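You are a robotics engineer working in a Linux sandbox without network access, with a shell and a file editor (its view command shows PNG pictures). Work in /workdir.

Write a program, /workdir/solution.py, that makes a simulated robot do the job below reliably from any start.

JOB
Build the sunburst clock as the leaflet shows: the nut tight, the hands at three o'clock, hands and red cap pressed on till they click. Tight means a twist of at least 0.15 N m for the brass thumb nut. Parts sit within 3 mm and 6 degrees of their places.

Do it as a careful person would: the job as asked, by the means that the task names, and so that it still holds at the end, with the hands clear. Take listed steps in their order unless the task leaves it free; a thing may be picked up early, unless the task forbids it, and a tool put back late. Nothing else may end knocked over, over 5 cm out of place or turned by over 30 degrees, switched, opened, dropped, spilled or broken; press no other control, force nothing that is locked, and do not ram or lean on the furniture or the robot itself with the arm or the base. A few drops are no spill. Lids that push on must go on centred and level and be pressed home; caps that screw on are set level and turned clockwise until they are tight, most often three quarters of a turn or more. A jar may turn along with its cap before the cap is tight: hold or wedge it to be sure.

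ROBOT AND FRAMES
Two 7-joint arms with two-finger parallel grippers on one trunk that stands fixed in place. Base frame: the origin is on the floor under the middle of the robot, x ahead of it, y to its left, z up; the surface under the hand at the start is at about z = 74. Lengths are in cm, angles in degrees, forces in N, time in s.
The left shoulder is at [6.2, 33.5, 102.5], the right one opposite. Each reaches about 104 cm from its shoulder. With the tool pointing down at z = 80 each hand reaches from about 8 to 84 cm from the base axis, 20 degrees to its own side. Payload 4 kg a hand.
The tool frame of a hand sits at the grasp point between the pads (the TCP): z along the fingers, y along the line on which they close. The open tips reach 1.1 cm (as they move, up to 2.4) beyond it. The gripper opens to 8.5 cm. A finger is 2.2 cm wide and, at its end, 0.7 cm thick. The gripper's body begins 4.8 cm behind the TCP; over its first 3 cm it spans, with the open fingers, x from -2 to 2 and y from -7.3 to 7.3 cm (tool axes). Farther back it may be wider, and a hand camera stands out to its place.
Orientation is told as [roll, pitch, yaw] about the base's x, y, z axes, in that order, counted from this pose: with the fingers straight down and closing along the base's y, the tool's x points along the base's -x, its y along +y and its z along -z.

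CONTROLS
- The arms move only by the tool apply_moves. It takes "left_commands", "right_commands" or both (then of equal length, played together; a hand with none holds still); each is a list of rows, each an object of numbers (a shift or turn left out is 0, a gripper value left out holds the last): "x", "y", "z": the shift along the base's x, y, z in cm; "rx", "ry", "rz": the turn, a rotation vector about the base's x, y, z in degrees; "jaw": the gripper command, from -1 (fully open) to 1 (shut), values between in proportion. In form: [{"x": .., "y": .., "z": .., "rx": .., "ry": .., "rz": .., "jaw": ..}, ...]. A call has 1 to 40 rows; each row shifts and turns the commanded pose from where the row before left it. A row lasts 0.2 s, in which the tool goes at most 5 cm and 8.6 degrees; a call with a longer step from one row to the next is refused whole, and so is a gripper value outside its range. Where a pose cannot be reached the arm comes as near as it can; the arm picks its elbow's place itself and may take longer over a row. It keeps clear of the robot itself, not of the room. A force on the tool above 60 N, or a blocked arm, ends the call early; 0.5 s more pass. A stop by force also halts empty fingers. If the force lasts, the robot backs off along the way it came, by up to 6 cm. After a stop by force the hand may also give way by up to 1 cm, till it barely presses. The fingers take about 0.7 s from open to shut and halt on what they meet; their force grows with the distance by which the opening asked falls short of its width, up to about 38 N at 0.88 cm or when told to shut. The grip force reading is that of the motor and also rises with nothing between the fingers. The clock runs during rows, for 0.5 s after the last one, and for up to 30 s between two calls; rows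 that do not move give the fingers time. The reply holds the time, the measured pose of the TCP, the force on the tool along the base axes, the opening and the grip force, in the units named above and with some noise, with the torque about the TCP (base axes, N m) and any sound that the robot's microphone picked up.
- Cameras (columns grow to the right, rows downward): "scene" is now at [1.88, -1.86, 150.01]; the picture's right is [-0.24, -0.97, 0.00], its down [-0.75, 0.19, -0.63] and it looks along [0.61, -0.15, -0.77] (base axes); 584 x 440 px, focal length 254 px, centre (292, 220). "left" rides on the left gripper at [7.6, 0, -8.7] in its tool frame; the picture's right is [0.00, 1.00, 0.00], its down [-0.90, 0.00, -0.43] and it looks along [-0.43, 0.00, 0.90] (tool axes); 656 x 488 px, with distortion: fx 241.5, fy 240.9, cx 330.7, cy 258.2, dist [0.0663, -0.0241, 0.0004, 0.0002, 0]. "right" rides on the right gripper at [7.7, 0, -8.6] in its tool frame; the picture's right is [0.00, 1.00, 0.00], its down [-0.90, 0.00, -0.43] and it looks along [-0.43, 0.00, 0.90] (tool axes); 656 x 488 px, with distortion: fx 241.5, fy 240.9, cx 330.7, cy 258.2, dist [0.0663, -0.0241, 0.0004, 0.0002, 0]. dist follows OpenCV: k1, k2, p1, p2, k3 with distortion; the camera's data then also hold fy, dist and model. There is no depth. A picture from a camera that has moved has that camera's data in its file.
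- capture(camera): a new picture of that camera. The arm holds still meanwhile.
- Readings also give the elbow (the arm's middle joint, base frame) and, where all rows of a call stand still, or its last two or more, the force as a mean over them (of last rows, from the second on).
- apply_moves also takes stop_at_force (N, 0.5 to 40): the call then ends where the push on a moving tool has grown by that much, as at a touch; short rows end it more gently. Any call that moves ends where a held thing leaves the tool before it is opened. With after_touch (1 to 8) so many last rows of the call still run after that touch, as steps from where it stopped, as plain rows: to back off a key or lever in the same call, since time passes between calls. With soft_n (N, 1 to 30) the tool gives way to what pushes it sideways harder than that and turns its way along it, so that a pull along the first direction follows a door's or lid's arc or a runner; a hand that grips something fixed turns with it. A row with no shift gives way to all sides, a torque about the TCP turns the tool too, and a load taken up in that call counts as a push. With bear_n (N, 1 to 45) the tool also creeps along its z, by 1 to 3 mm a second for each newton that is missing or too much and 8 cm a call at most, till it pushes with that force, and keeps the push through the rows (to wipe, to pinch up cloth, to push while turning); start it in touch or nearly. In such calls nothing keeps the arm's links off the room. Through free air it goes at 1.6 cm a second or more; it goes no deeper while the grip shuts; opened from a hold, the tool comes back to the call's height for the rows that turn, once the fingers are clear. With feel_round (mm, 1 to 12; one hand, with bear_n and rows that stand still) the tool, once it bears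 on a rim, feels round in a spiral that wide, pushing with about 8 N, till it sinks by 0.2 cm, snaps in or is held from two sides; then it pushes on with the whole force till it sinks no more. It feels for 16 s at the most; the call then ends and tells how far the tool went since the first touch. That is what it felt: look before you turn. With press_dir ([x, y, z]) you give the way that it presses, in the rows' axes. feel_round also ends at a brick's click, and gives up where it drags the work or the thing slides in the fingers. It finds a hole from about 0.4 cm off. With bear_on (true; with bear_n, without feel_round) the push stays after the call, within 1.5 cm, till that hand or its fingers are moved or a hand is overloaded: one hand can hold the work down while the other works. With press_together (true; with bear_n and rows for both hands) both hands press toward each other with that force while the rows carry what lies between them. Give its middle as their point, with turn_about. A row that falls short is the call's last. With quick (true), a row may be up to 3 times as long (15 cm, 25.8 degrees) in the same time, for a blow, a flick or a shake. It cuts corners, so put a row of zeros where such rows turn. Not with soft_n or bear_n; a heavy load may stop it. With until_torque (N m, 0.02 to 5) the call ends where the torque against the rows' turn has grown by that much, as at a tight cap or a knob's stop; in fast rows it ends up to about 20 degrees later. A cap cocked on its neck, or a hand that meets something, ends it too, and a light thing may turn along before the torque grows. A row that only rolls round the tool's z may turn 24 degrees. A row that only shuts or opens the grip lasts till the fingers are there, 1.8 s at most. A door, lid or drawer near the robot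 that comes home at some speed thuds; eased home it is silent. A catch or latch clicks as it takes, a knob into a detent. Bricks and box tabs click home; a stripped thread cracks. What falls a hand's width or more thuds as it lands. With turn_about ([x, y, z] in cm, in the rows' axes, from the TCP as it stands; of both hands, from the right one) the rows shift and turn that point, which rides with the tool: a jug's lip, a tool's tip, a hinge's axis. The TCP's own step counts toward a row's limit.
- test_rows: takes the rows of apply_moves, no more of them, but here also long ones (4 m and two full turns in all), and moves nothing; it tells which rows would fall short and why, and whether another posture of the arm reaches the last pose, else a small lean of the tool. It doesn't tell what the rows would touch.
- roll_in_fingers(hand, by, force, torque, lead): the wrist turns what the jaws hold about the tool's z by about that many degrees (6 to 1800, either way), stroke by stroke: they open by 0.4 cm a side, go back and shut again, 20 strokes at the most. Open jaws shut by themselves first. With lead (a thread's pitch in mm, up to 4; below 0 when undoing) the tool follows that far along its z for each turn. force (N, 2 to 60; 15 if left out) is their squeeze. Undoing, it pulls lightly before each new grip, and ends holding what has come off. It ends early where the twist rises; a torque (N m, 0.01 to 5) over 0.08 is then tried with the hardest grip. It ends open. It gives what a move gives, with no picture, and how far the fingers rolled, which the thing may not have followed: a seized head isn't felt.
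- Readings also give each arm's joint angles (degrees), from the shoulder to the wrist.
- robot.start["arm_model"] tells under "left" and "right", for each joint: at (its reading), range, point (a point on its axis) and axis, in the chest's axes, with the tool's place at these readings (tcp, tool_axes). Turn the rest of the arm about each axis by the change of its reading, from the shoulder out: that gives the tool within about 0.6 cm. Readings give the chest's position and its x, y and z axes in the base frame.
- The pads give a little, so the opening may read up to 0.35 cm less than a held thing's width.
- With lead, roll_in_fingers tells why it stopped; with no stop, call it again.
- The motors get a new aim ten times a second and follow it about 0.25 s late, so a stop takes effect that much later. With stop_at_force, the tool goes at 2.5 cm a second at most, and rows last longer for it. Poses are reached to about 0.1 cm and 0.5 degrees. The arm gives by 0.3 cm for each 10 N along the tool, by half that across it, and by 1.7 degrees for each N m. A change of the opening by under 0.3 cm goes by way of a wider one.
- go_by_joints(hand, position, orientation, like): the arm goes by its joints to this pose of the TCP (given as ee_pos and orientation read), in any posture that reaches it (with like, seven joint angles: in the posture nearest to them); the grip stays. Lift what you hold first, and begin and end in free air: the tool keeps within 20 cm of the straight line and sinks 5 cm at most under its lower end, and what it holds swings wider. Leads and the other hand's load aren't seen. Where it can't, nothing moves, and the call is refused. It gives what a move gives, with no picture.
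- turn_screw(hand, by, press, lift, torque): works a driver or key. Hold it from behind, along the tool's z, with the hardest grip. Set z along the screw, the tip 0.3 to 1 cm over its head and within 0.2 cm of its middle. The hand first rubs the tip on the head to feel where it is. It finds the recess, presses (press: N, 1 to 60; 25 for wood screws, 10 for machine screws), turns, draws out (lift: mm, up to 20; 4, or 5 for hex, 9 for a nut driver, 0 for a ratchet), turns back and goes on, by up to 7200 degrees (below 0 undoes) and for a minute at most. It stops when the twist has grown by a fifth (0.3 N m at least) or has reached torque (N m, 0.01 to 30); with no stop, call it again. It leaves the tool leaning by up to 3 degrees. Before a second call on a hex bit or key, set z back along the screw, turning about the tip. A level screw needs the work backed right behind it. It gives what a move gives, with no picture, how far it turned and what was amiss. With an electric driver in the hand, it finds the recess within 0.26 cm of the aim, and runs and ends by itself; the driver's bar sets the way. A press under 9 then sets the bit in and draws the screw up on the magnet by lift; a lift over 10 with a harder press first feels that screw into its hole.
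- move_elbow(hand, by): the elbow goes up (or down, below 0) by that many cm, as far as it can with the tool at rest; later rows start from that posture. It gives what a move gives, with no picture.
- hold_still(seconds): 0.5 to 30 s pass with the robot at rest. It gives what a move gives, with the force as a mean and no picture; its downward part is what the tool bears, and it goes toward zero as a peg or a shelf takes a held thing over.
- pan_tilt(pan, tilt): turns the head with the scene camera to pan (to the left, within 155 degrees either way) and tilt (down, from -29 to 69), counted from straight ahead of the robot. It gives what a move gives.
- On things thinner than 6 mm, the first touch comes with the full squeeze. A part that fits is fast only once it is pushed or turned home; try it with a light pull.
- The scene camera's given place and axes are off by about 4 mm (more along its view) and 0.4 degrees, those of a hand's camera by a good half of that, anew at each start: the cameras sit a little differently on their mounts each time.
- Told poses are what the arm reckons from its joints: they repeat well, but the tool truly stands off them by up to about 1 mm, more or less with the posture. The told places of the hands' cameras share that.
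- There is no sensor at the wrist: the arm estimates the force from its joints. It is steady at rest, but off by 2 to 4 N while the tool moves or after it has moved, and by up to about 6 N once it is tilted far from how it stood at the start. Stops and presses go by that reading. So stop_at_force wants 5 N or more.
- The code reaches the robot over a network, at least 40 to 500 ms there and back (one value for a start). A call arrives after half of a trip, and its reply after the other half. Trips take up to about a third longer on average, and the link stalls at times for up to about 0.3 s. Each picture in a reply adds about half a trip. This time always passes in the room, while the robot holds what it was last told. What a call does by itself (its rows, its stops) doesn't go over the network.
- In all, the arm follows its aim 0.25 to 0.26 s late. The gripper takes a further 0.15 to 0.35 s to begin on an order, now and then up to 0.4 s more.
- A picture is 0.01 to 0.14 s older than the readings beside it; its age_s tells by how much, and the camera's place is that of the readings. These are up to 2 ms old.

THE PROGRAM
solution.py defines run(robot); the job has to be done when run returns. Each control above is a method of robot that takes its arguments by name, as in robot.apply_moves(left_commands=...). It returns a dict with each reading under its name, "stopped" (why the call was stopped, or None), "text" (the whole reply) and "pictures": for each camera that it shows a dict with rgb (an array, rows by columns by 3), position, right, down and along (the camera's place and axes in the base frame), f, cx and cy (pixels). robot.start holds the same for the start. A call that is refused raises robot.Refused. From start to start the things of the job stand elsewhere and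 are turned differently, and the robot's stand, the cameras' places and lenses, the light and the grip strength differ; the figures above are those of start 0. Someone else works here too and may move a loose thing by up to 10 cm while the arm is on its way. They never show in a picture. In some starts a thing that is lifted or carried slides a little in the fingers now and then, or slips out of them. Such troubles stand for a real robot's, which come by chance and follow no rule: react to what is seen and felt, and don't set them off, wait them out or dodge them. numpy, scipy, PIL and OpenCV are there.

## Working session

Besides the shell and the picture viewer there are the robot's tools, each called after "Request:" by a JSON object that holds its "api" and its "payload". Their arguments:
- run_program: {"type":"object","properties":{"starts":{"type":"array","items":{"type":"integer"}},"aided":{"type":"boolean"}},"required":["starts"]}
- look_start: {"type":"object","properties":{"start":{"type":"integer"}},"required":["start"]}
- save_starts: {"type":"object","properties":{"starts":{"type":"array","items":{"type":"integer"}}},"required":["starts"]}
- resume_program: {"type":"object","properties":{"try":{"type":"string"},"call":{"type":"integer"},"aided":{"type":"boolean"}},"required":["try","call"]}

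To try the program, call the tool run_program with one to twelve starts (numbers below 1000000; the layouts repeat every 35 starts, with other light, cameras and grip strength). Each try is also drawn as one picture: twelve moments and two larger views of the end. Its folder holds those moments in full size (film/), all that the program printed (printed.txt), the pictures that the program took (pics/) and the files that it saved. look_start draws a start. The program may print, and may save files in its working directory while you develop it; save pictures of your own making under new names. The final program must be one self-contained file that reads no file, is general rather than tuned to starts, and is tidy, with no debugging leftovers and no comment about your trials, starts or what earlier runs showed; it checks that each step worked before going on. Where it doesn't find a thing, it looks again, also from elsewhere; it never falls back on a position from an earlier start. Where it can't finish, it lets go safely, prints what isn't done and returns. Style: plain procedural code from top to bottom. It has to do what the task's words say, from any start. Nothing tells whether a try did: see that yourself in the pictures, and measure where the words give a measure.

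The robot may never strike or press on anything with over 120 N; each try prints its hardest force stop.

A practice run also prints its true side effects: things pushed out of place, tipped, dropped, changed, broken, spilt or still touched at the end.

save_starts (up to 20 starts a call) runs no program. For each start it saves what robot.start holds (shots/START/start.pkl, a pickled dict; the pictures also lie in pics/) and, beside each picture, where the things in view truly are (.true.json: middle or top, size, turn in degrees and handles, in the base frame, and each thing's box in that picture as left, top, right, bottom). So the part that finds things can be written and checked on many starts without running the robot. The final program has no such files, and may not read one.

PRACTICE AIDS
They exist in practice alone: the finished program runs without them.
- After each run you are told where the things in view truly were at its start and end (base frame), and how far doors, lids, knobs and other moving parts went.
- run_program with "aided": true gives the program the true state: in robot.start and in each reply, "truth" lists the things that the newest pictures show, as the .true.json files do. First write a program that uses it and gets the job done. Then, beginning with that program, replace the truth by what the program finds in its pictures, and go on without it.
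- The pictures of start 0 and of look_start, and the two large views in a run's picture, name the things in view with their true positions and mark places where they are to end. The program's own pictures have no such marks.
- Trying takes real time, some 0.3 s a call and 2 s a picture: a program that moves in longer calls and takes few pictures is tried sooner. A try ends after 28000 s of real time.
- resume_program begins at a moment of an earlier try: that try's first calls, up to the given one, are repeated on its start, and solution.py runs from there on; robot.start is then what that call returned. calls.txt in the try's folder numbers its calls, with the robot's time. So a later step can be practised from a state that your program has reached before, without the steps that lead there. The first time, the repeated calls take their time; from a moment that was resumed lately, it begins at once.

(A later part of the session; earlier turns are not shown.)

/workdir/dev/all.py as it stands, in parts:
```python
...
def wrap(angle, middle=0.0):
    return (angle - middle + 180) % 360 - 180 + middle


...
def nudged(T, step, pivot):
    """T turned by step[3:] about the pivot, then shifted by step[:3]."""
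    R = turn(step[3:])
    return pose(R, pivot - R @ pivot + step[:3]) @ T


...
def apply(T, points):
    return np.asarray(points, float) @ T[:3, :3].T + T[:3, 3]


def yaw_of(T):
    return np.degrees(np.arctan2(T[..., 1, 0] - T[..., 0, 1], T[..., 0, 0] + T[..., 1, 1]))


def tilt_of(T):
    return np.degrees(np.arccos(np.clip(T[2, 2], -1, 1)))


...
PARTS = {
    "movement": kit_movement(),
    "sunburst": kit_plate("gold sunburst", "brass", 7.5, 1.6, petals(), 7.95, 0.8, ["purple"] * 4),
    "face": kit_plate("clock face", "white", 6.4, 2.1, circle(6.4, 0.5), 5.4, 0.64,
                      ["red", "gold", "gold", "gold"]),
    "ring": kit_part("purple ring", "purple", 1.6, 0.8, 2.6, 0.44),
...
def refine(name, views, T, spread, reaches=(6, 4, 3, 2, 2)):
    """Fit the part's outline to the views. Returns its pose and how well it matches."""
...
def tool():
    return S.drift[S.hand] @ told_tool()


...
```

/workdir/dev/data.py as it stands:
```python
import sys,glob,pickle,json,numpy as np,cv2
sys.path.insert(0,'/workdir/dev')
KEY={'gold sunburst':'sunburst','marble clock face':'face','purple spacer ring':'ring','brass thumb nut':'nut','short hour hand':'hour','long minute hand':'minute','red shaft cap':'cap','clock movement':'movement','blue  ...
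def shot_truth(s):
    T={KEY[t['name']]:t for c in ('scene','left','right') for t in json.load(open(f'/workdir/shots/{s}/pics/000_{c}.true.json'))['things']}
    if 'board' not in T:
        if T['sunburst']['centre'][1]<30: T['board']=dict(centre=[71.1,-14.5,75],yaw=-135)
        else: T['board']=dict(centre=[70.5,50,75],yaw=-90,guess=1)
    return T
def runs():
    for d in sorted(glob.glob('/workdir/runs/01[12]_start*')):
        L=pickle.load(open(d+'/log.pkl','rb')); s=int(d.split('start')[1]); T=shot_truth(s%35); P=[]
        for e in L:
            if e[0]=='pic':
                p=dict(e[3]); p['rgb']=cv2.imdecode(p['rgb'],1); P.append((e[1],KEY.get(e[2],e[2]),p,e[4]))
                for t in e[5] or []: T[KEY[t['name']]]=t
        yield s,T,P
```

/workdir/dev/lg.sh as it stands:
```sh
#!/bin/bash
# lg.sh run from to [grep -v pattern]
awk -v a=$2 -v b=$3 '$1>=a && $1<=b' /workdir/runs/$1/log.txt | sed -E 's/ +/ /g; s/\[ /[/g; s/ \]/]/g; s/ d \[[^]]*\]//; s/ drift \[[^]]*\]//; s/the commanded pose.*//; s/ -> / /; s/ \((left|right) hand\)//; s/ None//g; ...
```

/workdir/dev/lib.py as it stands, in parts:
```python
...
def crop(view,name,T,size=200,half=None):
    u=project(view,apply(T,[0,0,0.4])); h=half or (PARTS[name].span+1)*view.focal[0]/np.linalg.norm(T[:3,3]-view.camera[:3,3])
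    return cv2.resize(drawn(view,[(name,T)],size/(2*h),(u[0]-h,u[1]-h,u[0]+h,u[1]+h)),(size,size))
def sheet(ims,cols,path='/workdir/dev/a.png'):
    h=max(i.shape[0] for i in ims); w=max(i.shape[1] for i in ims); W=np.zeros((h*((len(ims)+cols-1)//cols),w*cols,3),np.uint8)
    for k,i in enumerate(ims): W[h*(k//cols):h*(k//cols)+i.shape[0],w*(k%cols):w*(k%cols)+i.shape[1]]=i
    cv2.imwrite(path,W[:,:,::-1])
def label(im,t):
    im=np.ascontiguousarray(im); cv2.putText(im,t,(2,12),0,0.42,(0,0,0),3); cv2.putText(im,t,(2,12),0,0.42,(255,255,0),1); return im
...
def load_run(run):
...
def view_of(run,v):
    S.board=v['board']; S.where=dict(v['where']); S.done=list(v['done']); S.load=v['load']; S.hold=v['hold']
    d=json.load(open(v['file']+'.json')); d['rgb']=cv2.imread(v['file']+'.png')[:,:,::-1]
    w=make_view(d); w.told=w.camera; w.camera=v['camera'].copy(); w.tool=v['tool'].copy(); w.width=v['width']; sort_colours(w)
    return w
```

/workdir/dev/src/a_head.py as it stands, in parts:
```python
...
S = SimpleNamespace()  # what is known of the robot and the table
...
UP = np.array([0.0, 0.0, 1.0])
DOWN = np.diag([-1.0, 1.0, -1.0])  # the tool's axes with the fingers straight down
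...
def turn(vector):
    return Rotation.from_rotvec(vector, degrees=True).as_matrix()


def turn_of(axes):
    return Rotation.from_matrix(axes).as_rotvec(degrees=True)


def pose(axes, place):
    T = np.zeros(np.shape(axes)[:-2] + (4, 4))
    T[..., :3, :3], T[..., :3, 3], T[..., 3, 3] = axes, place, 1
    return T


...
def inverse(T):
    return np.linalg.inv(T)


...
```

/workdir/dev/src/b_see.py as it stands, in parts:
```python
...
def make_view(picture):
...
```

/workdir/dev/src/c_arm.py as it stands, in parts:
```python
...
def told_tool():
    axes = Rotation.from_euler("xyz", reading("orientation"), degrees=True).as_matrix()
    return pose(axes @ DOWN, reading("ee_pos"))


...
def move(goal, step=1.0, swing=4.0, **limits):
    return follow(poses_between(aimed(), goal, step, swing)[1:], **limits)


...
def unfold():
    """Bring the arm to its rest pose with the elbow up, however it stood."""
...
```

Request:
{"api": "run_program", "payload": {"starts": [2], "aided": true}}

```text
start 2: the program ran to its end; ended at 8 s after 11 calls; force stops 0; side effects: none; picture: runs/023_start2/film.png
truly, at the start (base frame, cm): gold sunburst middle [95.0, 10.4, 75.7], turned 4.0 degrees; marble clock face middle [68.1, -27.9, 75.7], turned -139.0 degrees; purple spacer ring middle [62.6, -16.1, 75.2], turned 119.0 degrees; brass thumb nut middle [44.3, -46.1, 75.2], turned 112.0 degrees; short hour hand middle [53.9, -18.4, 75.2], turned -64.0 degrees; long minute hand middle [44.7, -19.4, 75.2], turned -26.0 degrees; red shaft cap middle [35.3, -28.9, 75.4], turned -57.0 degrees; clock movement middle [72.5, -15.9, 78.3], turned -135.0 degrees; blue project board middle [71.1, -14.5, 75.0], turned -135.0 degrees
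truly, at the end (base frame, cm): gold sunburst middle [95.0, 10.4, 75.7], turned 4.0 degrees; marble clock face middle [68.1, -27.9, 75.7], turned -139.0 degrees; purple spacer ring middle [62.6, -16.1, 75.2], turned 119.0 degrees; brass thumb nut middle [44.3, -46.1, 75.2], turned 112.0 degrees; short hour hand middle [53.9, -18.4, 75.2], turned -64.0 degrees; long minute hand middle [44.7, -19.4, 75.2], turned -26.0 degrees; red shaft cap middle [35.3, -28.9, 75.4], turned -57.0 degrees; blue project board middle [71.1, -14.5, 75.0], turned -135.0 degrees; clock movement middle [72.5, -15.9, 78.3], turned -135.0 degrees
[ 7.66  0.03 -8.69] [-19.96 -19.99  88.34] [45.31, -30.13, 107.98] [45.31, -30.13, 107.98] [-0.1, 0.0, -0.1]
[ 7.66  0.03 -8.69] [-19.94 -19.98  88.31] [45.31, -30.13, 107.98] None [-0.1, 0.0, -0.1]
[ 7.64  0.   -8.68] [-19.96 -19.96  88.33] [45.28, -30.06, 101.96] None [-0.1, 0.0, -0.1]
[ 7.6  0.1 -8.7] [-19.97 -19.88  88.35] [45.39, -30.13, 102.0] None [-0.1, -0.1, 63.8]
[ 7.61  0.05 -8.71] [-20.02 -19.86  88.35] [45.25, -30.02, 101.98] None [-0.1, -0.2, 68.0]
[ 7.6   0.1  -8.67] [-19.95 -19.94  88.35] [45.48, -29.98, 101.87] None [0.0, -0.1, 68.0]
[ 7.58  0.05 -8.69] [-19.98 -19.9   88.35] [45.45, -11.96, 101.85] None [-0.4, -0.3, 68.0]
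```

```bash
cd /workdir; cat dev/src/a_head.py dev/src/b_see.py dev/src/c_arm.py > solution.py; cat >> solution.py <<'E'
def run(robot):
    vars(S).update(robot=robot, reply=robot.start, where={}, done=[], load=None, heard="", aim={}, lens={}, mount={}, bias={}, drift={})
    S.hand='right'; S.drift['right']=np.eye(4); S.aim['right']=told_tool()
    def show(p):
        C=make_view(p['pictures']['right']).camera
        L=inverse(told_tool())@C
        print(L[:3,3].round(2),turn_of(L[:3,:3]).round(2),S.reply['right_ee_pos'],S.reply['right_orientation'],'world diff',(C-told_tool()@L0)[:3,3].round(2))
    L0=inverse(told_tool())@make_view(robot.start['pictures']['right']).camera
    show(robot.start)
    unfold(); show(robot.capture(camera='right'))
    for x,y,z,yaw in ((62,-16,95,135),(62,-16,95,225),(62,-16,85,225),(62,-16,85,90),(45,-40,85,180),(72,-16,86,225)):
        move(pose(turn(yaw*UP)@DOWN,[x,y,z]),3,8); show(robot.capture(camera='right'))
        S.reply=robot.hold_still(seconds=1); show(robot.capture(camera='right'))
    print(robot.capture(camera='right').keys())
E
```

```text
(no output)
```

Request:
{"api": "run_program", "payload": {"starts": [2], "aided": true}}

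```text
start 2: the program ran to its end; ended at 42 s after 27 calls; force stops 0; side effects: none; picture: runs/024_start2/film.png
truly, at the start (base frame, cm): gold sunburst middle [95.0, 10.4, 75.7], turned 4.0 degrees; marble clock face middle [68.1, -27.9, 75.7], turned -139.0 degrees; purple spacer ring middle [62.6, -16.1, 75.2], turned 119.0 degrees; brass thumb nut middle [44.3, -46.1, 75.2], turned 112.0 degrees; short hour hand middle [53.9, -18.4, 75.2], turned -64.0 degrees; long minute hand middle [44.7, -19.4, 75.2], turned -26.0 degrees; red shaft cap middle [35.3, -28.9, 75.4], turned -57.0 degrees; clock movement middle [72.5, -15.9, 78.3], turned -135.0 degrees; blue project board middle [71.1, -14.5, 75.0], turned -135.0 degrees
truly, at the end (base frame, cm): gold sunburst middle [95.0, 10.4, 75.7], turned 4.0 degrees; marble clock face middle [68.1, -27.9, 75.7], turned -139.0 degrees; purple spacer ring middle [62.6, -16.1, 75.2], turned 119.0 degrees; brass thumb nut middle [44.3, -46.1, 75.2], turned 112.0 degrees; short hour hand middle [53.9, -18.4, 75.2], turned -64.0 degrees; long minute hand middle [44.7, -19.4, 75.2], turned -26.0 degrees; red shaft cap middle [35.3, -28.9, 75.4], turned -57.0 degrees; clock movement middle [72.5, -15.9, 78.3], turned -135.0 degrees; blue project board middle [71.1, -14.5, 75.0], turned -135.0 degrees; clock leaflet middle [99.6, -29.8, 87.3], turned -128.0 degrees
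[ 7.66  0.03 -8.69] [-19.96 -19.99  88.34] [45.31, -30.13, 107.98] [-0.1, 0.0, -0.1] world diff [ 0. -0.  0.]
[ 7.59  0.09 -8.7 ] [-20.01 -19.88  88.39] [44.22, -45.46, 98.51] [0.0, 0.0, 89.9] world diff [-0.06  0.07  0.01]
[ 7.51  0.03 -8.7 ] [-20.08 -19.92  88.43] [61.97, -16.05, 94.98] [0.1, 0.0, 135.2] world diff [-0.1   0.11  0.01]
[ 7.5   0.03 -8.7 ] [-20.05 -19.92  88.44] [61.97, -16.06, 94.99] [0.1, 0.0, 135.2] world diff [-0.11  0.11  0.01]
[ 7.52 -0.08 -8.67] [-20.02 -20.08  88.31] [61.97, -16.09, 95.03] [0.2, 0.0, -135.1] world diff [-0.18 -0.02 -0.02]
[ 7.52 -0.08 -8.66] [-20.01 -20.09  88.32] [61.97, -16.08, 95.03] [0.2, 0.0, -135.1] world diff [-0.18 -0.02 -0.03]
[ 7.51 -0.08 -8.7 ] [-20.09 -20.04  88.31] [61.96, -16.03, 84.98] [0.1, 0.0, -135.1] world diff [-0.19 -0.03  0.01]
[ 7.52 -0.06 -8.69] [-20.01 -20.1   88.29] [61.96, -16.03, 85.01] [0.2, 0.0, -135.1] world diff [-0.17 -0.04 -0.  ]
[ 7.57  0.08 -8.71] [-20.01 -19.95  88.39] [62.01, -16.0, 84.99] [0.1, -0.2, 90.2] world diff [-0.05  0.09  0.02]
[ 7.57  0.08 -8.71] [-20.01 -19.96  88.37] [62.01, -16.0, 84.99] [0.1, -0.2, 90.2] world diff [-0.05  0.09  0.02]
[ 7.51  0.01 -8.69] [-20.06 -20.    88.4 ] [44.94, -39.99, 85.01] [-0.2, -0.1, -179.9] world diff [-0.15  0.02  0.  ]
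[ 7.51  0.02 -8.69] [-20.06 -20.01  88.42] [44.95, -39.99, 85.0] [-0.2, -0.1, -179.9] world diff [-0.15  0.01  0.  ]
[ 7.5  -0.05 -8.72] [-20.04 -20.01  88.4 ] [71.99, -15.95, 85.98] [-0.1, 0.1, -135.1] world diff [-0.17 -0.05  0.03]
[ 7.52 -0.06 -8.71] [-20.1  -20.07  88.4 ] [72.0, -15.98, 85.98] [-0.1, 0.2, -135.1] world diff [-0.17 -0.03  0.02]
dict_keys(['stopped', 'text', 'taken', 'truth', 'pictures'])
```

```bash
cd /workdir/dev; cat > t17.py <<'E'
from lib import *
import sys,time
def centre(name,T): return apply(T,{'hour':(1.4,0,.4),'minute':(0,2.25,.4),'sunburst':(0,0,.85),'face':(0,0,.85)}.get(name,(0,0,PARTS[name].height/2)))
ims=[]
for run in sys.argv[1:]:
    V=load_run(run)
    for v in V:
        n=v['load']
        if not n or n not in v['truth']: continue
        w=view_of(run,v); part=PARTS[n]; t=v['truth'][n]
        spread = (0.5, 0.5, 0.5, 5, 5, 5) if part.plate else (0.3, 0.3, 0.03, 0.01, 0.01, 10)
        E=w.tool@S.hold; T,q=refine(n,[w],E,spread)
        if q>0.6 and t['tilt']<2: continue
        t0=time.time(); h=apply(w.tool,[0,0,2.1])
        fits=[refine(n,[w],nudged(E,np.r_[0,0,0,a*E[:3,2]],h),spread) for a in range(-36,37,4 if part.plate else 8)]
        F,q2=max(fits,key=lambda f:f[1])
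        G,q3=refine(n,[w],F,(.3,.3,.3,4,4,10))
        f=lambda T:'%s y%.0f t%.0f'%((centre(n,T)-t['centre']).round(2),wrap(yaw_of(T)-t['yaw']) if part.marks else 0,tilt_of(T))
        print(run[4:],v['call'],n,'tt',t['tilt'],'| %.2f'%q,f(T),'| %.2f'%q2,f(F),'| %.2f'%q3,f(G),'%.1fs'%(time.time()-t0))
        if not part.plate: ims.append(label(crop(w,n,F,240),'%s %d'%(run[-1],v['call'])))
sheet(ims[:24],6)
E
python3 t17.py 016_start{1,3,4,5}
```

```text
start1 57 sunburst tt 0 | 0.51 [-0.13  0.04 -0.06] y-0 t0 | 0.51 [-0.13  0.04 -0.06] y-0 t0 | 0.51 [-0.13  0.04 -0.06] y-0 t0 0.6s
start1 59 sunburst tt 1 | 0.42 [-0.11  0.03  0.  ] y-0 t0 | 0.42 [-0.11  0.03  0.  ] y-0 t0 | 0.42 [-0.11  0.03  0.  ] y-0 t0 0.6s
start1 62 sunburst tt 1 | 0.42 [-0.12  0.04 -0.01] y-0 t0 | 0.42 [-0.12  0.04 -0.01] y-0 t0 | 0.42 [-0.12  0.04 -0.01] y-0 t0 0.6s
start1 187 hour tt 1 | 0.53 [-0.11  0.1  -0.02] y0 t0 | 0.53 [-0.11  0.1  -0.02] y0 t0 | 0.51 [-0.1   0.13  0.02] y0 t1 0.1s
start1 238 cap tt 39 | 0.55 [-0.05  0.08 -0.01] y0 t41 | 0.58 [-0.05  0.07 -0.02] y0 t41 | 0.71 [ 0.04  0.62 -0.3 ] y0 t50 0.1s
start1 240 cap tt 3 | 0.73 [-0.19  0.07 -0.05] y0 t0 | 0.77 [-0.19  0.08 -0.05] y0 t0 | 0.81 [-0.12  0.17 -0.37] y0 t4 0.1s
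start3 43 sunburst tt 0 | 0.55 [ 0.03 -0.03 -0.06] y0 t0 | 0.55 [ 0.03 -0.03 -0.06] y0 t0 | 0.55 [ 0.03 -0.03 -0.06] y0 t0 0.6s
start3 45 sunburst tt 0 | 0.42 [ 0.01 -0.07 -0.03] y0 t0 | 0.42 [ 0.01 -0.07 -0.03] y0 t0 | 0.42 [ 0.01 -0.07 -0.03] y0 t0 0.6s
start3 48 sunburst tt 1 | 0.43 [ 0.01 -0.07 -0.08] y0 t0 | 0.43 [ 0.01 -0.07 -0.08] y0 t0 | 0.43 [ 0.01 -0.07 -0.08] y0 t0 0.6s
start3 140 nut tt 2 | 0.71 [0.05 0.18 0.28] y0 t0 | 0.76 [0.06 0.19 0.28] y0 t0 | 0.83 [0.06 0.02 0.04] y0 t3 0.1s
start3 142 nut tt 2 | 0.72 [0.02 0.08 0.2 ] y0 t0 | 0.75 [0.03 0.08 0.2 ] y0 t0 | 0.81 [ 0.03 -0.09 -0.04] y0 t2 0.1s
start3 182 hour tt 0 | 0.57 [-0.01  0.12 -0.06] y0 t0 | 0.58 [-0.01  0.12 -0.06] y0 t0 | 0.59 [-0.01  0.13 -0.05] y0 t3 0.2s
start4 275 hour tt 0 | 0.51 [ 0.08  0.   -0.01] y-1 t0 | 0.56 [ 0.41  0.81 -0.01] y-37 t0 | 0.56 [0.48 0.8  0.03] y-38 t2 0.2s
start4 277 hour tt 3 | 0.34 [-0.4   0.26 -0.03] y-24 t0 | 0.67 [-0.78  1.03 -0.03] y-59 t0 | 0.64 [-0.76  1.05 -0.03] y-59 t2 0.1s
start4 279 hour tt 3 | 0.35 [-0.32  0.23 -0.01] y-20 t0 | 0.69 [-0.72  1.07 -0.01] y-59 t0 | 0.66 [-0.7   1.09 -0.01] y-59 t2 0.1s
start4 305 hour tt 0 | 0.49 [0.09 0.05 0.06] y-0 t0 | 0.49 [0.09 0.05 0.06] y-0 t0 | 0.50 [0.32 0.54 0.47] y0 t5 0.1s
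start4 307 hour tt 0 | 0.50 [0.1  0.1  0.08] y0 t0 | 0.50 [0.1  0.1  0.08] y0 t0 | 0.50 [0.08 0.08 0.06] y0 t1 0.1s
start4 332 minute tt 2 | 0.29 [ 0.43  0.39 -0.04] y14 t0 | 0.57 [ 0.03  0.03 -0.03] y0 t0 | 0.58 [ 0.06 -0.01 -0.  ] y-0 t1 0.2s
start4 334 minute tt 2 | 0.27 [ 0.48  0.43 -0.05] y15 t0 | 0.57 [ 0.03  0.04 -0.03] y0 t0 | 0.57 [ 0.08 -0.02  0.07] y0 t0 0.2s
start5 43 sunburst tt 0 | 0.53 [ 0.49  0.03 -0.06] y-1 t1 | 0.53 [ 0.49  0.03 -0.06] y-1 t1 | 0.53 [ 0.49  0.03 -0.06] y-1 t1 0.6s
start5 45 sunburst tt 1 | 0.40 [ 0.08 -0.03 -0.01] y-1 t0 | 0.40 [ 0.08 -0.03 -0.01] y-1 t0 | 0.40 [ 0.08 -0.03 -0.01] y-1 t0 0.6s
start5 48 sunburst tt 1 | 0.41 [ 0.04 -0.03  0.02] y-1 t0 | 0.41 [ 0.04 -0.03  0.02] y-1 t0 | 0.41 [ 0.04 -0.03  0.02] y-1 t0 0.6s
start5 178 hour tt 0 | 0.50 [-0.03  0.04 -0.11] y-1 t0 | 0.50 [-0.03  0.05 -0.11] y-1 t0 | 0.53 [-0.03  0.11 -0.21] y-1 t2 0.2s
start5 206 minute tt 0 | 0.59 [-0.02 -0.08 -0.07] y-1 t0 | 0.59 [-0.02 -0.08 -0.07] y-1 t0 | 0.59 [-0.08 -0.09 -0.11] y-1 t3 0.2s
```

View /workdir/dev/a.png

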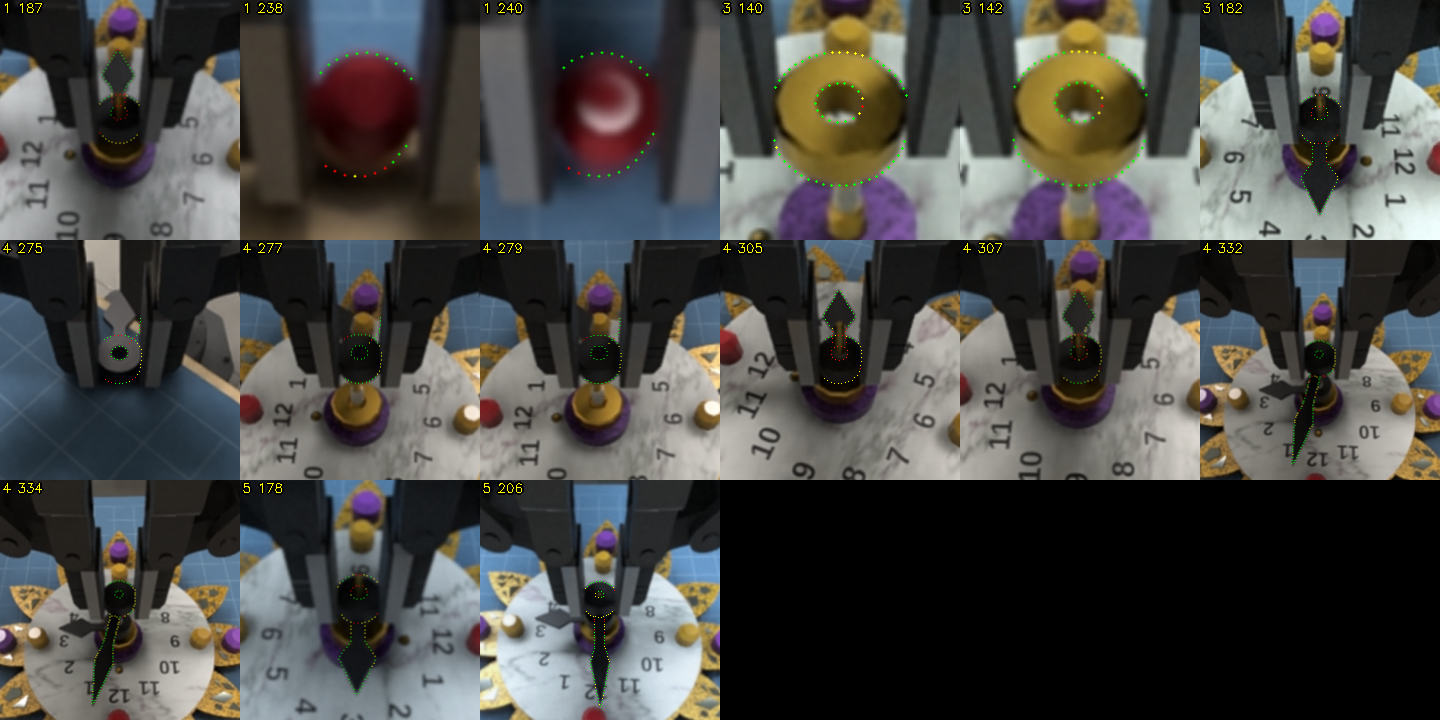

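```bash
cd /workdir; grep -h '~' runs/01[3-6]_*/log.txt | sed -E 's/^ *[0-9]+ +[0-9]+ +//; s/\[[-0-9., ]*\].*//; s/row [0-9]+//; s/[0-9.]+//g; s/\((left|right) hand\)//' | sort | uniq -c | sort -rn | head -30; dev/lg.sh 016_start4 275 345
```

```text
     38 ~ apply  : force None  
     15 ~ roll_ None None  
     15 ~ apply_moves stopped in  : the force on the tool changed by as much as was asked; the commanded pose now lies on the row's line, as far along as the tool got None  
     14 ~ roll_ the twist at the wrist rose to the torque asked for None  
     13 ~ roll_in_fingers None None  
     11 ~ apply  : force snap  
      6 ~ roll_in_fingers the twist at the wrist rose to the torque asked for None  
      6 ~ apply_moves stopped in  : the torque grew by the amount asked; the commanded pose is now the measured one None  
      6 ~ apply  : the held thing left the tool None  
      4 ~ apply  : the torque grew by the amount asked None  
      3 ~ apply_moves stopped in  : the force on the tool changed by as much as was asked; the commanded pose now lies on the row's line, as far along as the tool got snap  
      2 ~ roll_in_fingers the jaws are shut, and hold nothing None  
      2 ~ roll_in_fingers the grip shut on nothing None  
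      2 ~ apply  : it sank and bears again, or is held from two sides snap  
      1 ~ roll_in_fingers it turns too hard, or the strokes slip, at about  N m None  
      1 ~ apply None pop  
      1 ~ apply  : it sank and bears again, or is held from two sides None  
275 764 check_load [51.66 -11.6 75.21] y175.8 t0.0 | true [51.7, -11.5, 75.2] 177.0 0 err [-0.04 -0.1 0.01] q 0.51 h [-0.2 0.07 2.58]
277 770 check_load [71.6 -16.95 82.67] y-132.2 t0.1 | true [72.0, -17.0, 82.7] -112.0 3 err [-0.4 0.05 -0.03] q 0.35 h [-0.26 0.08 2.58]
279 772 check_load [71.57 -16.89 82.7] y-135.2 t0.2 | true [72.0, -17.0, 82.7] -115.0 3 err [-0.43 0.11 -0.] q 0.35 h [-0.26 0.08 2.58]
281 774 ~ apply row 6: force [72.74, -15.7, 84.22] F [0.9, 1.4, 0.7] M [-0.33, 0.14, 0.01] w 1.56
281 776 lower gap 1.59 z 81.64
282 776 ~ apply row 4: force [72.79, -15.68, 84.21] F [0.9, 1.3, 0.2] M [-0.28, 0.1, 0.01] w 1.56
282 778 lower gap 3.48 z 81.63
283 778 ~ apply row 3: it sank and bears again, or is held from two sides snap [72.61, -15.89, 81.85] F [1.3, 1.0, 0.9] M [-0.21, 0.05, 0.09] w 1.56
284 784 ~ apply row 4: force [72.61, -15.91, 81.86] F [0.8, 1.8, 0.5] M [-0.27, 0.06, 0.1] w 1.56
284 786 lower gap 1.13 z 79.28
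284 786 press_home
285 786 ~ apply row 13: force [72.61, -15.91, 81.86] F [-0.3, 0.1, 0.6] M [-0.17, -0.01, 0.03] w 1.56
293 803 is_seated False [71.52 -16.82 79.81] y-141.1 t0.0 | true [71.9, -17.2, 79.8] -115.0 0 err [-0.38 0.38 0.01] q 0.26
293 803 bring hour True
299 816 measure [72.04 -17.18 79.82] y-114.5 t0.0 | true [71.9, -17.2, 79.8] -115.0 0 err [0.14 0.02 0.02] q 0.61
299 816 plan right lean 0 roll 231 seat
304 828 take_hold w 1.6 q 0.62
305 828 check_load [72.03 -17.28 79.83] y-115.2 t0.0 | true [72.0, -17.2, 79.8] -115.0 0 err [0.03 -0.08 0.03] q 0.49 h [-0.09 0.09 2.55]
306 828 ~ apply pop [72.61, -15.86, 82.62] F [1.0, -1.5, -0.9] M [0.01, 0.23, -0.01] w 1.6
306 832 lower gap -0.01 z 80.04
307 832 check_load [71.63 -16.96 80.48] y-134.9 t0.3 | true [71.6, -16.9, 80.4] -135.0 0 err [0.03 -0.06 0.08] q 0.50 h [-0.09 0.09 2.54]
309 834 ~ apply row 6: force snap [72.59, -15.87, 82.01] F [0.3, -1.6, 1.9] M [-0.2, 0.11, 0.15] w 1.6
309 836 lower gap 1.31 z 79.46
309 836 press_home
310 836 ~ apply row 14: force [72.57, -15.87, 82.0] F [0.7, 0.9, 1.2] M [-0.27, 0.2, 0.0] w 1.6
318 853 is_seated True [71.61 -16.86 79.82] y-134.6 t0.0 | true [71.5, -16.9, 79.8] -135.0 0 err [0.11 0.04 0.02] q 0.63
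318 853 bring minute True
324 865 measure [46. -25.56 75.2] y-69.1 t0.0 | true [45.9, -25.6, 75.2] -69.0 0 err [0.1 0.04 0.] q 0.79
324 865 plan right lean 0 roll 190 seat
329 876 take_hold w 1.6 q 0.80
330 876 check_load [45.9 -25.73 75.19] y-69.0 t0.0 | true [45.9, -25.6, 75.2] -69.0 0 err [0. -0.13 -0.01] q 0.69 h [-0.15 0.07 2.62]
332 883 check_load [74.09 -17.3 82.67] y-133.0 t0.2 | true [73.8, -17.7, 82.7] -147.0 2 err [0.29 0.4 -0.03] q 0.29 h [-0.25 0.09 2.61]
334 885 check_load [74.23 -17.51 82.63] y-133.7 t0.2 | true [73.9, -17.9, 82.7] -149.0 2 err [0.33 0.39 -0.07] q 0.27 h [-0.25 0.1 2.61]
336 887 ~ apply row 8: force [72.84, -16.06, 84.2] F [0.2, 0.9, 1.4] M [-0.15, -0.03, 0.01] w 1.56
336 889 lower gap 0.63 z 81.58
337 889 ~ apply row 5: force [72.92, -16.07, 84.23] F [0.5, 0.1, 0.3] M [-0.08, 0.05, 0.02] w 1.56
337 891 lower gap 2.56 z 81.61
338 891 ~ apply row 3: it sank and bears again, or is held from two sides snap [72.54, -15.93, 82.79] F [1.5, 0.2, 1.2] M [-0.25, 0.12, 0.1] w 1.56
339 898 ~ apply row 4: force [72.57, -15.98, 82.81] F [0.9, 1.5, 1.0] M [-0.34, 0.07, 0.01] w 1.56
339 900 lower gap 1.14 z 80.19
339 900 press_home
340 900 ~ apply row 13: force [72.57, -15.97, 82.81] F [0.4, 1.3, 1.2] M [-0.25, 0.04, 0.03] w 1.56
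```

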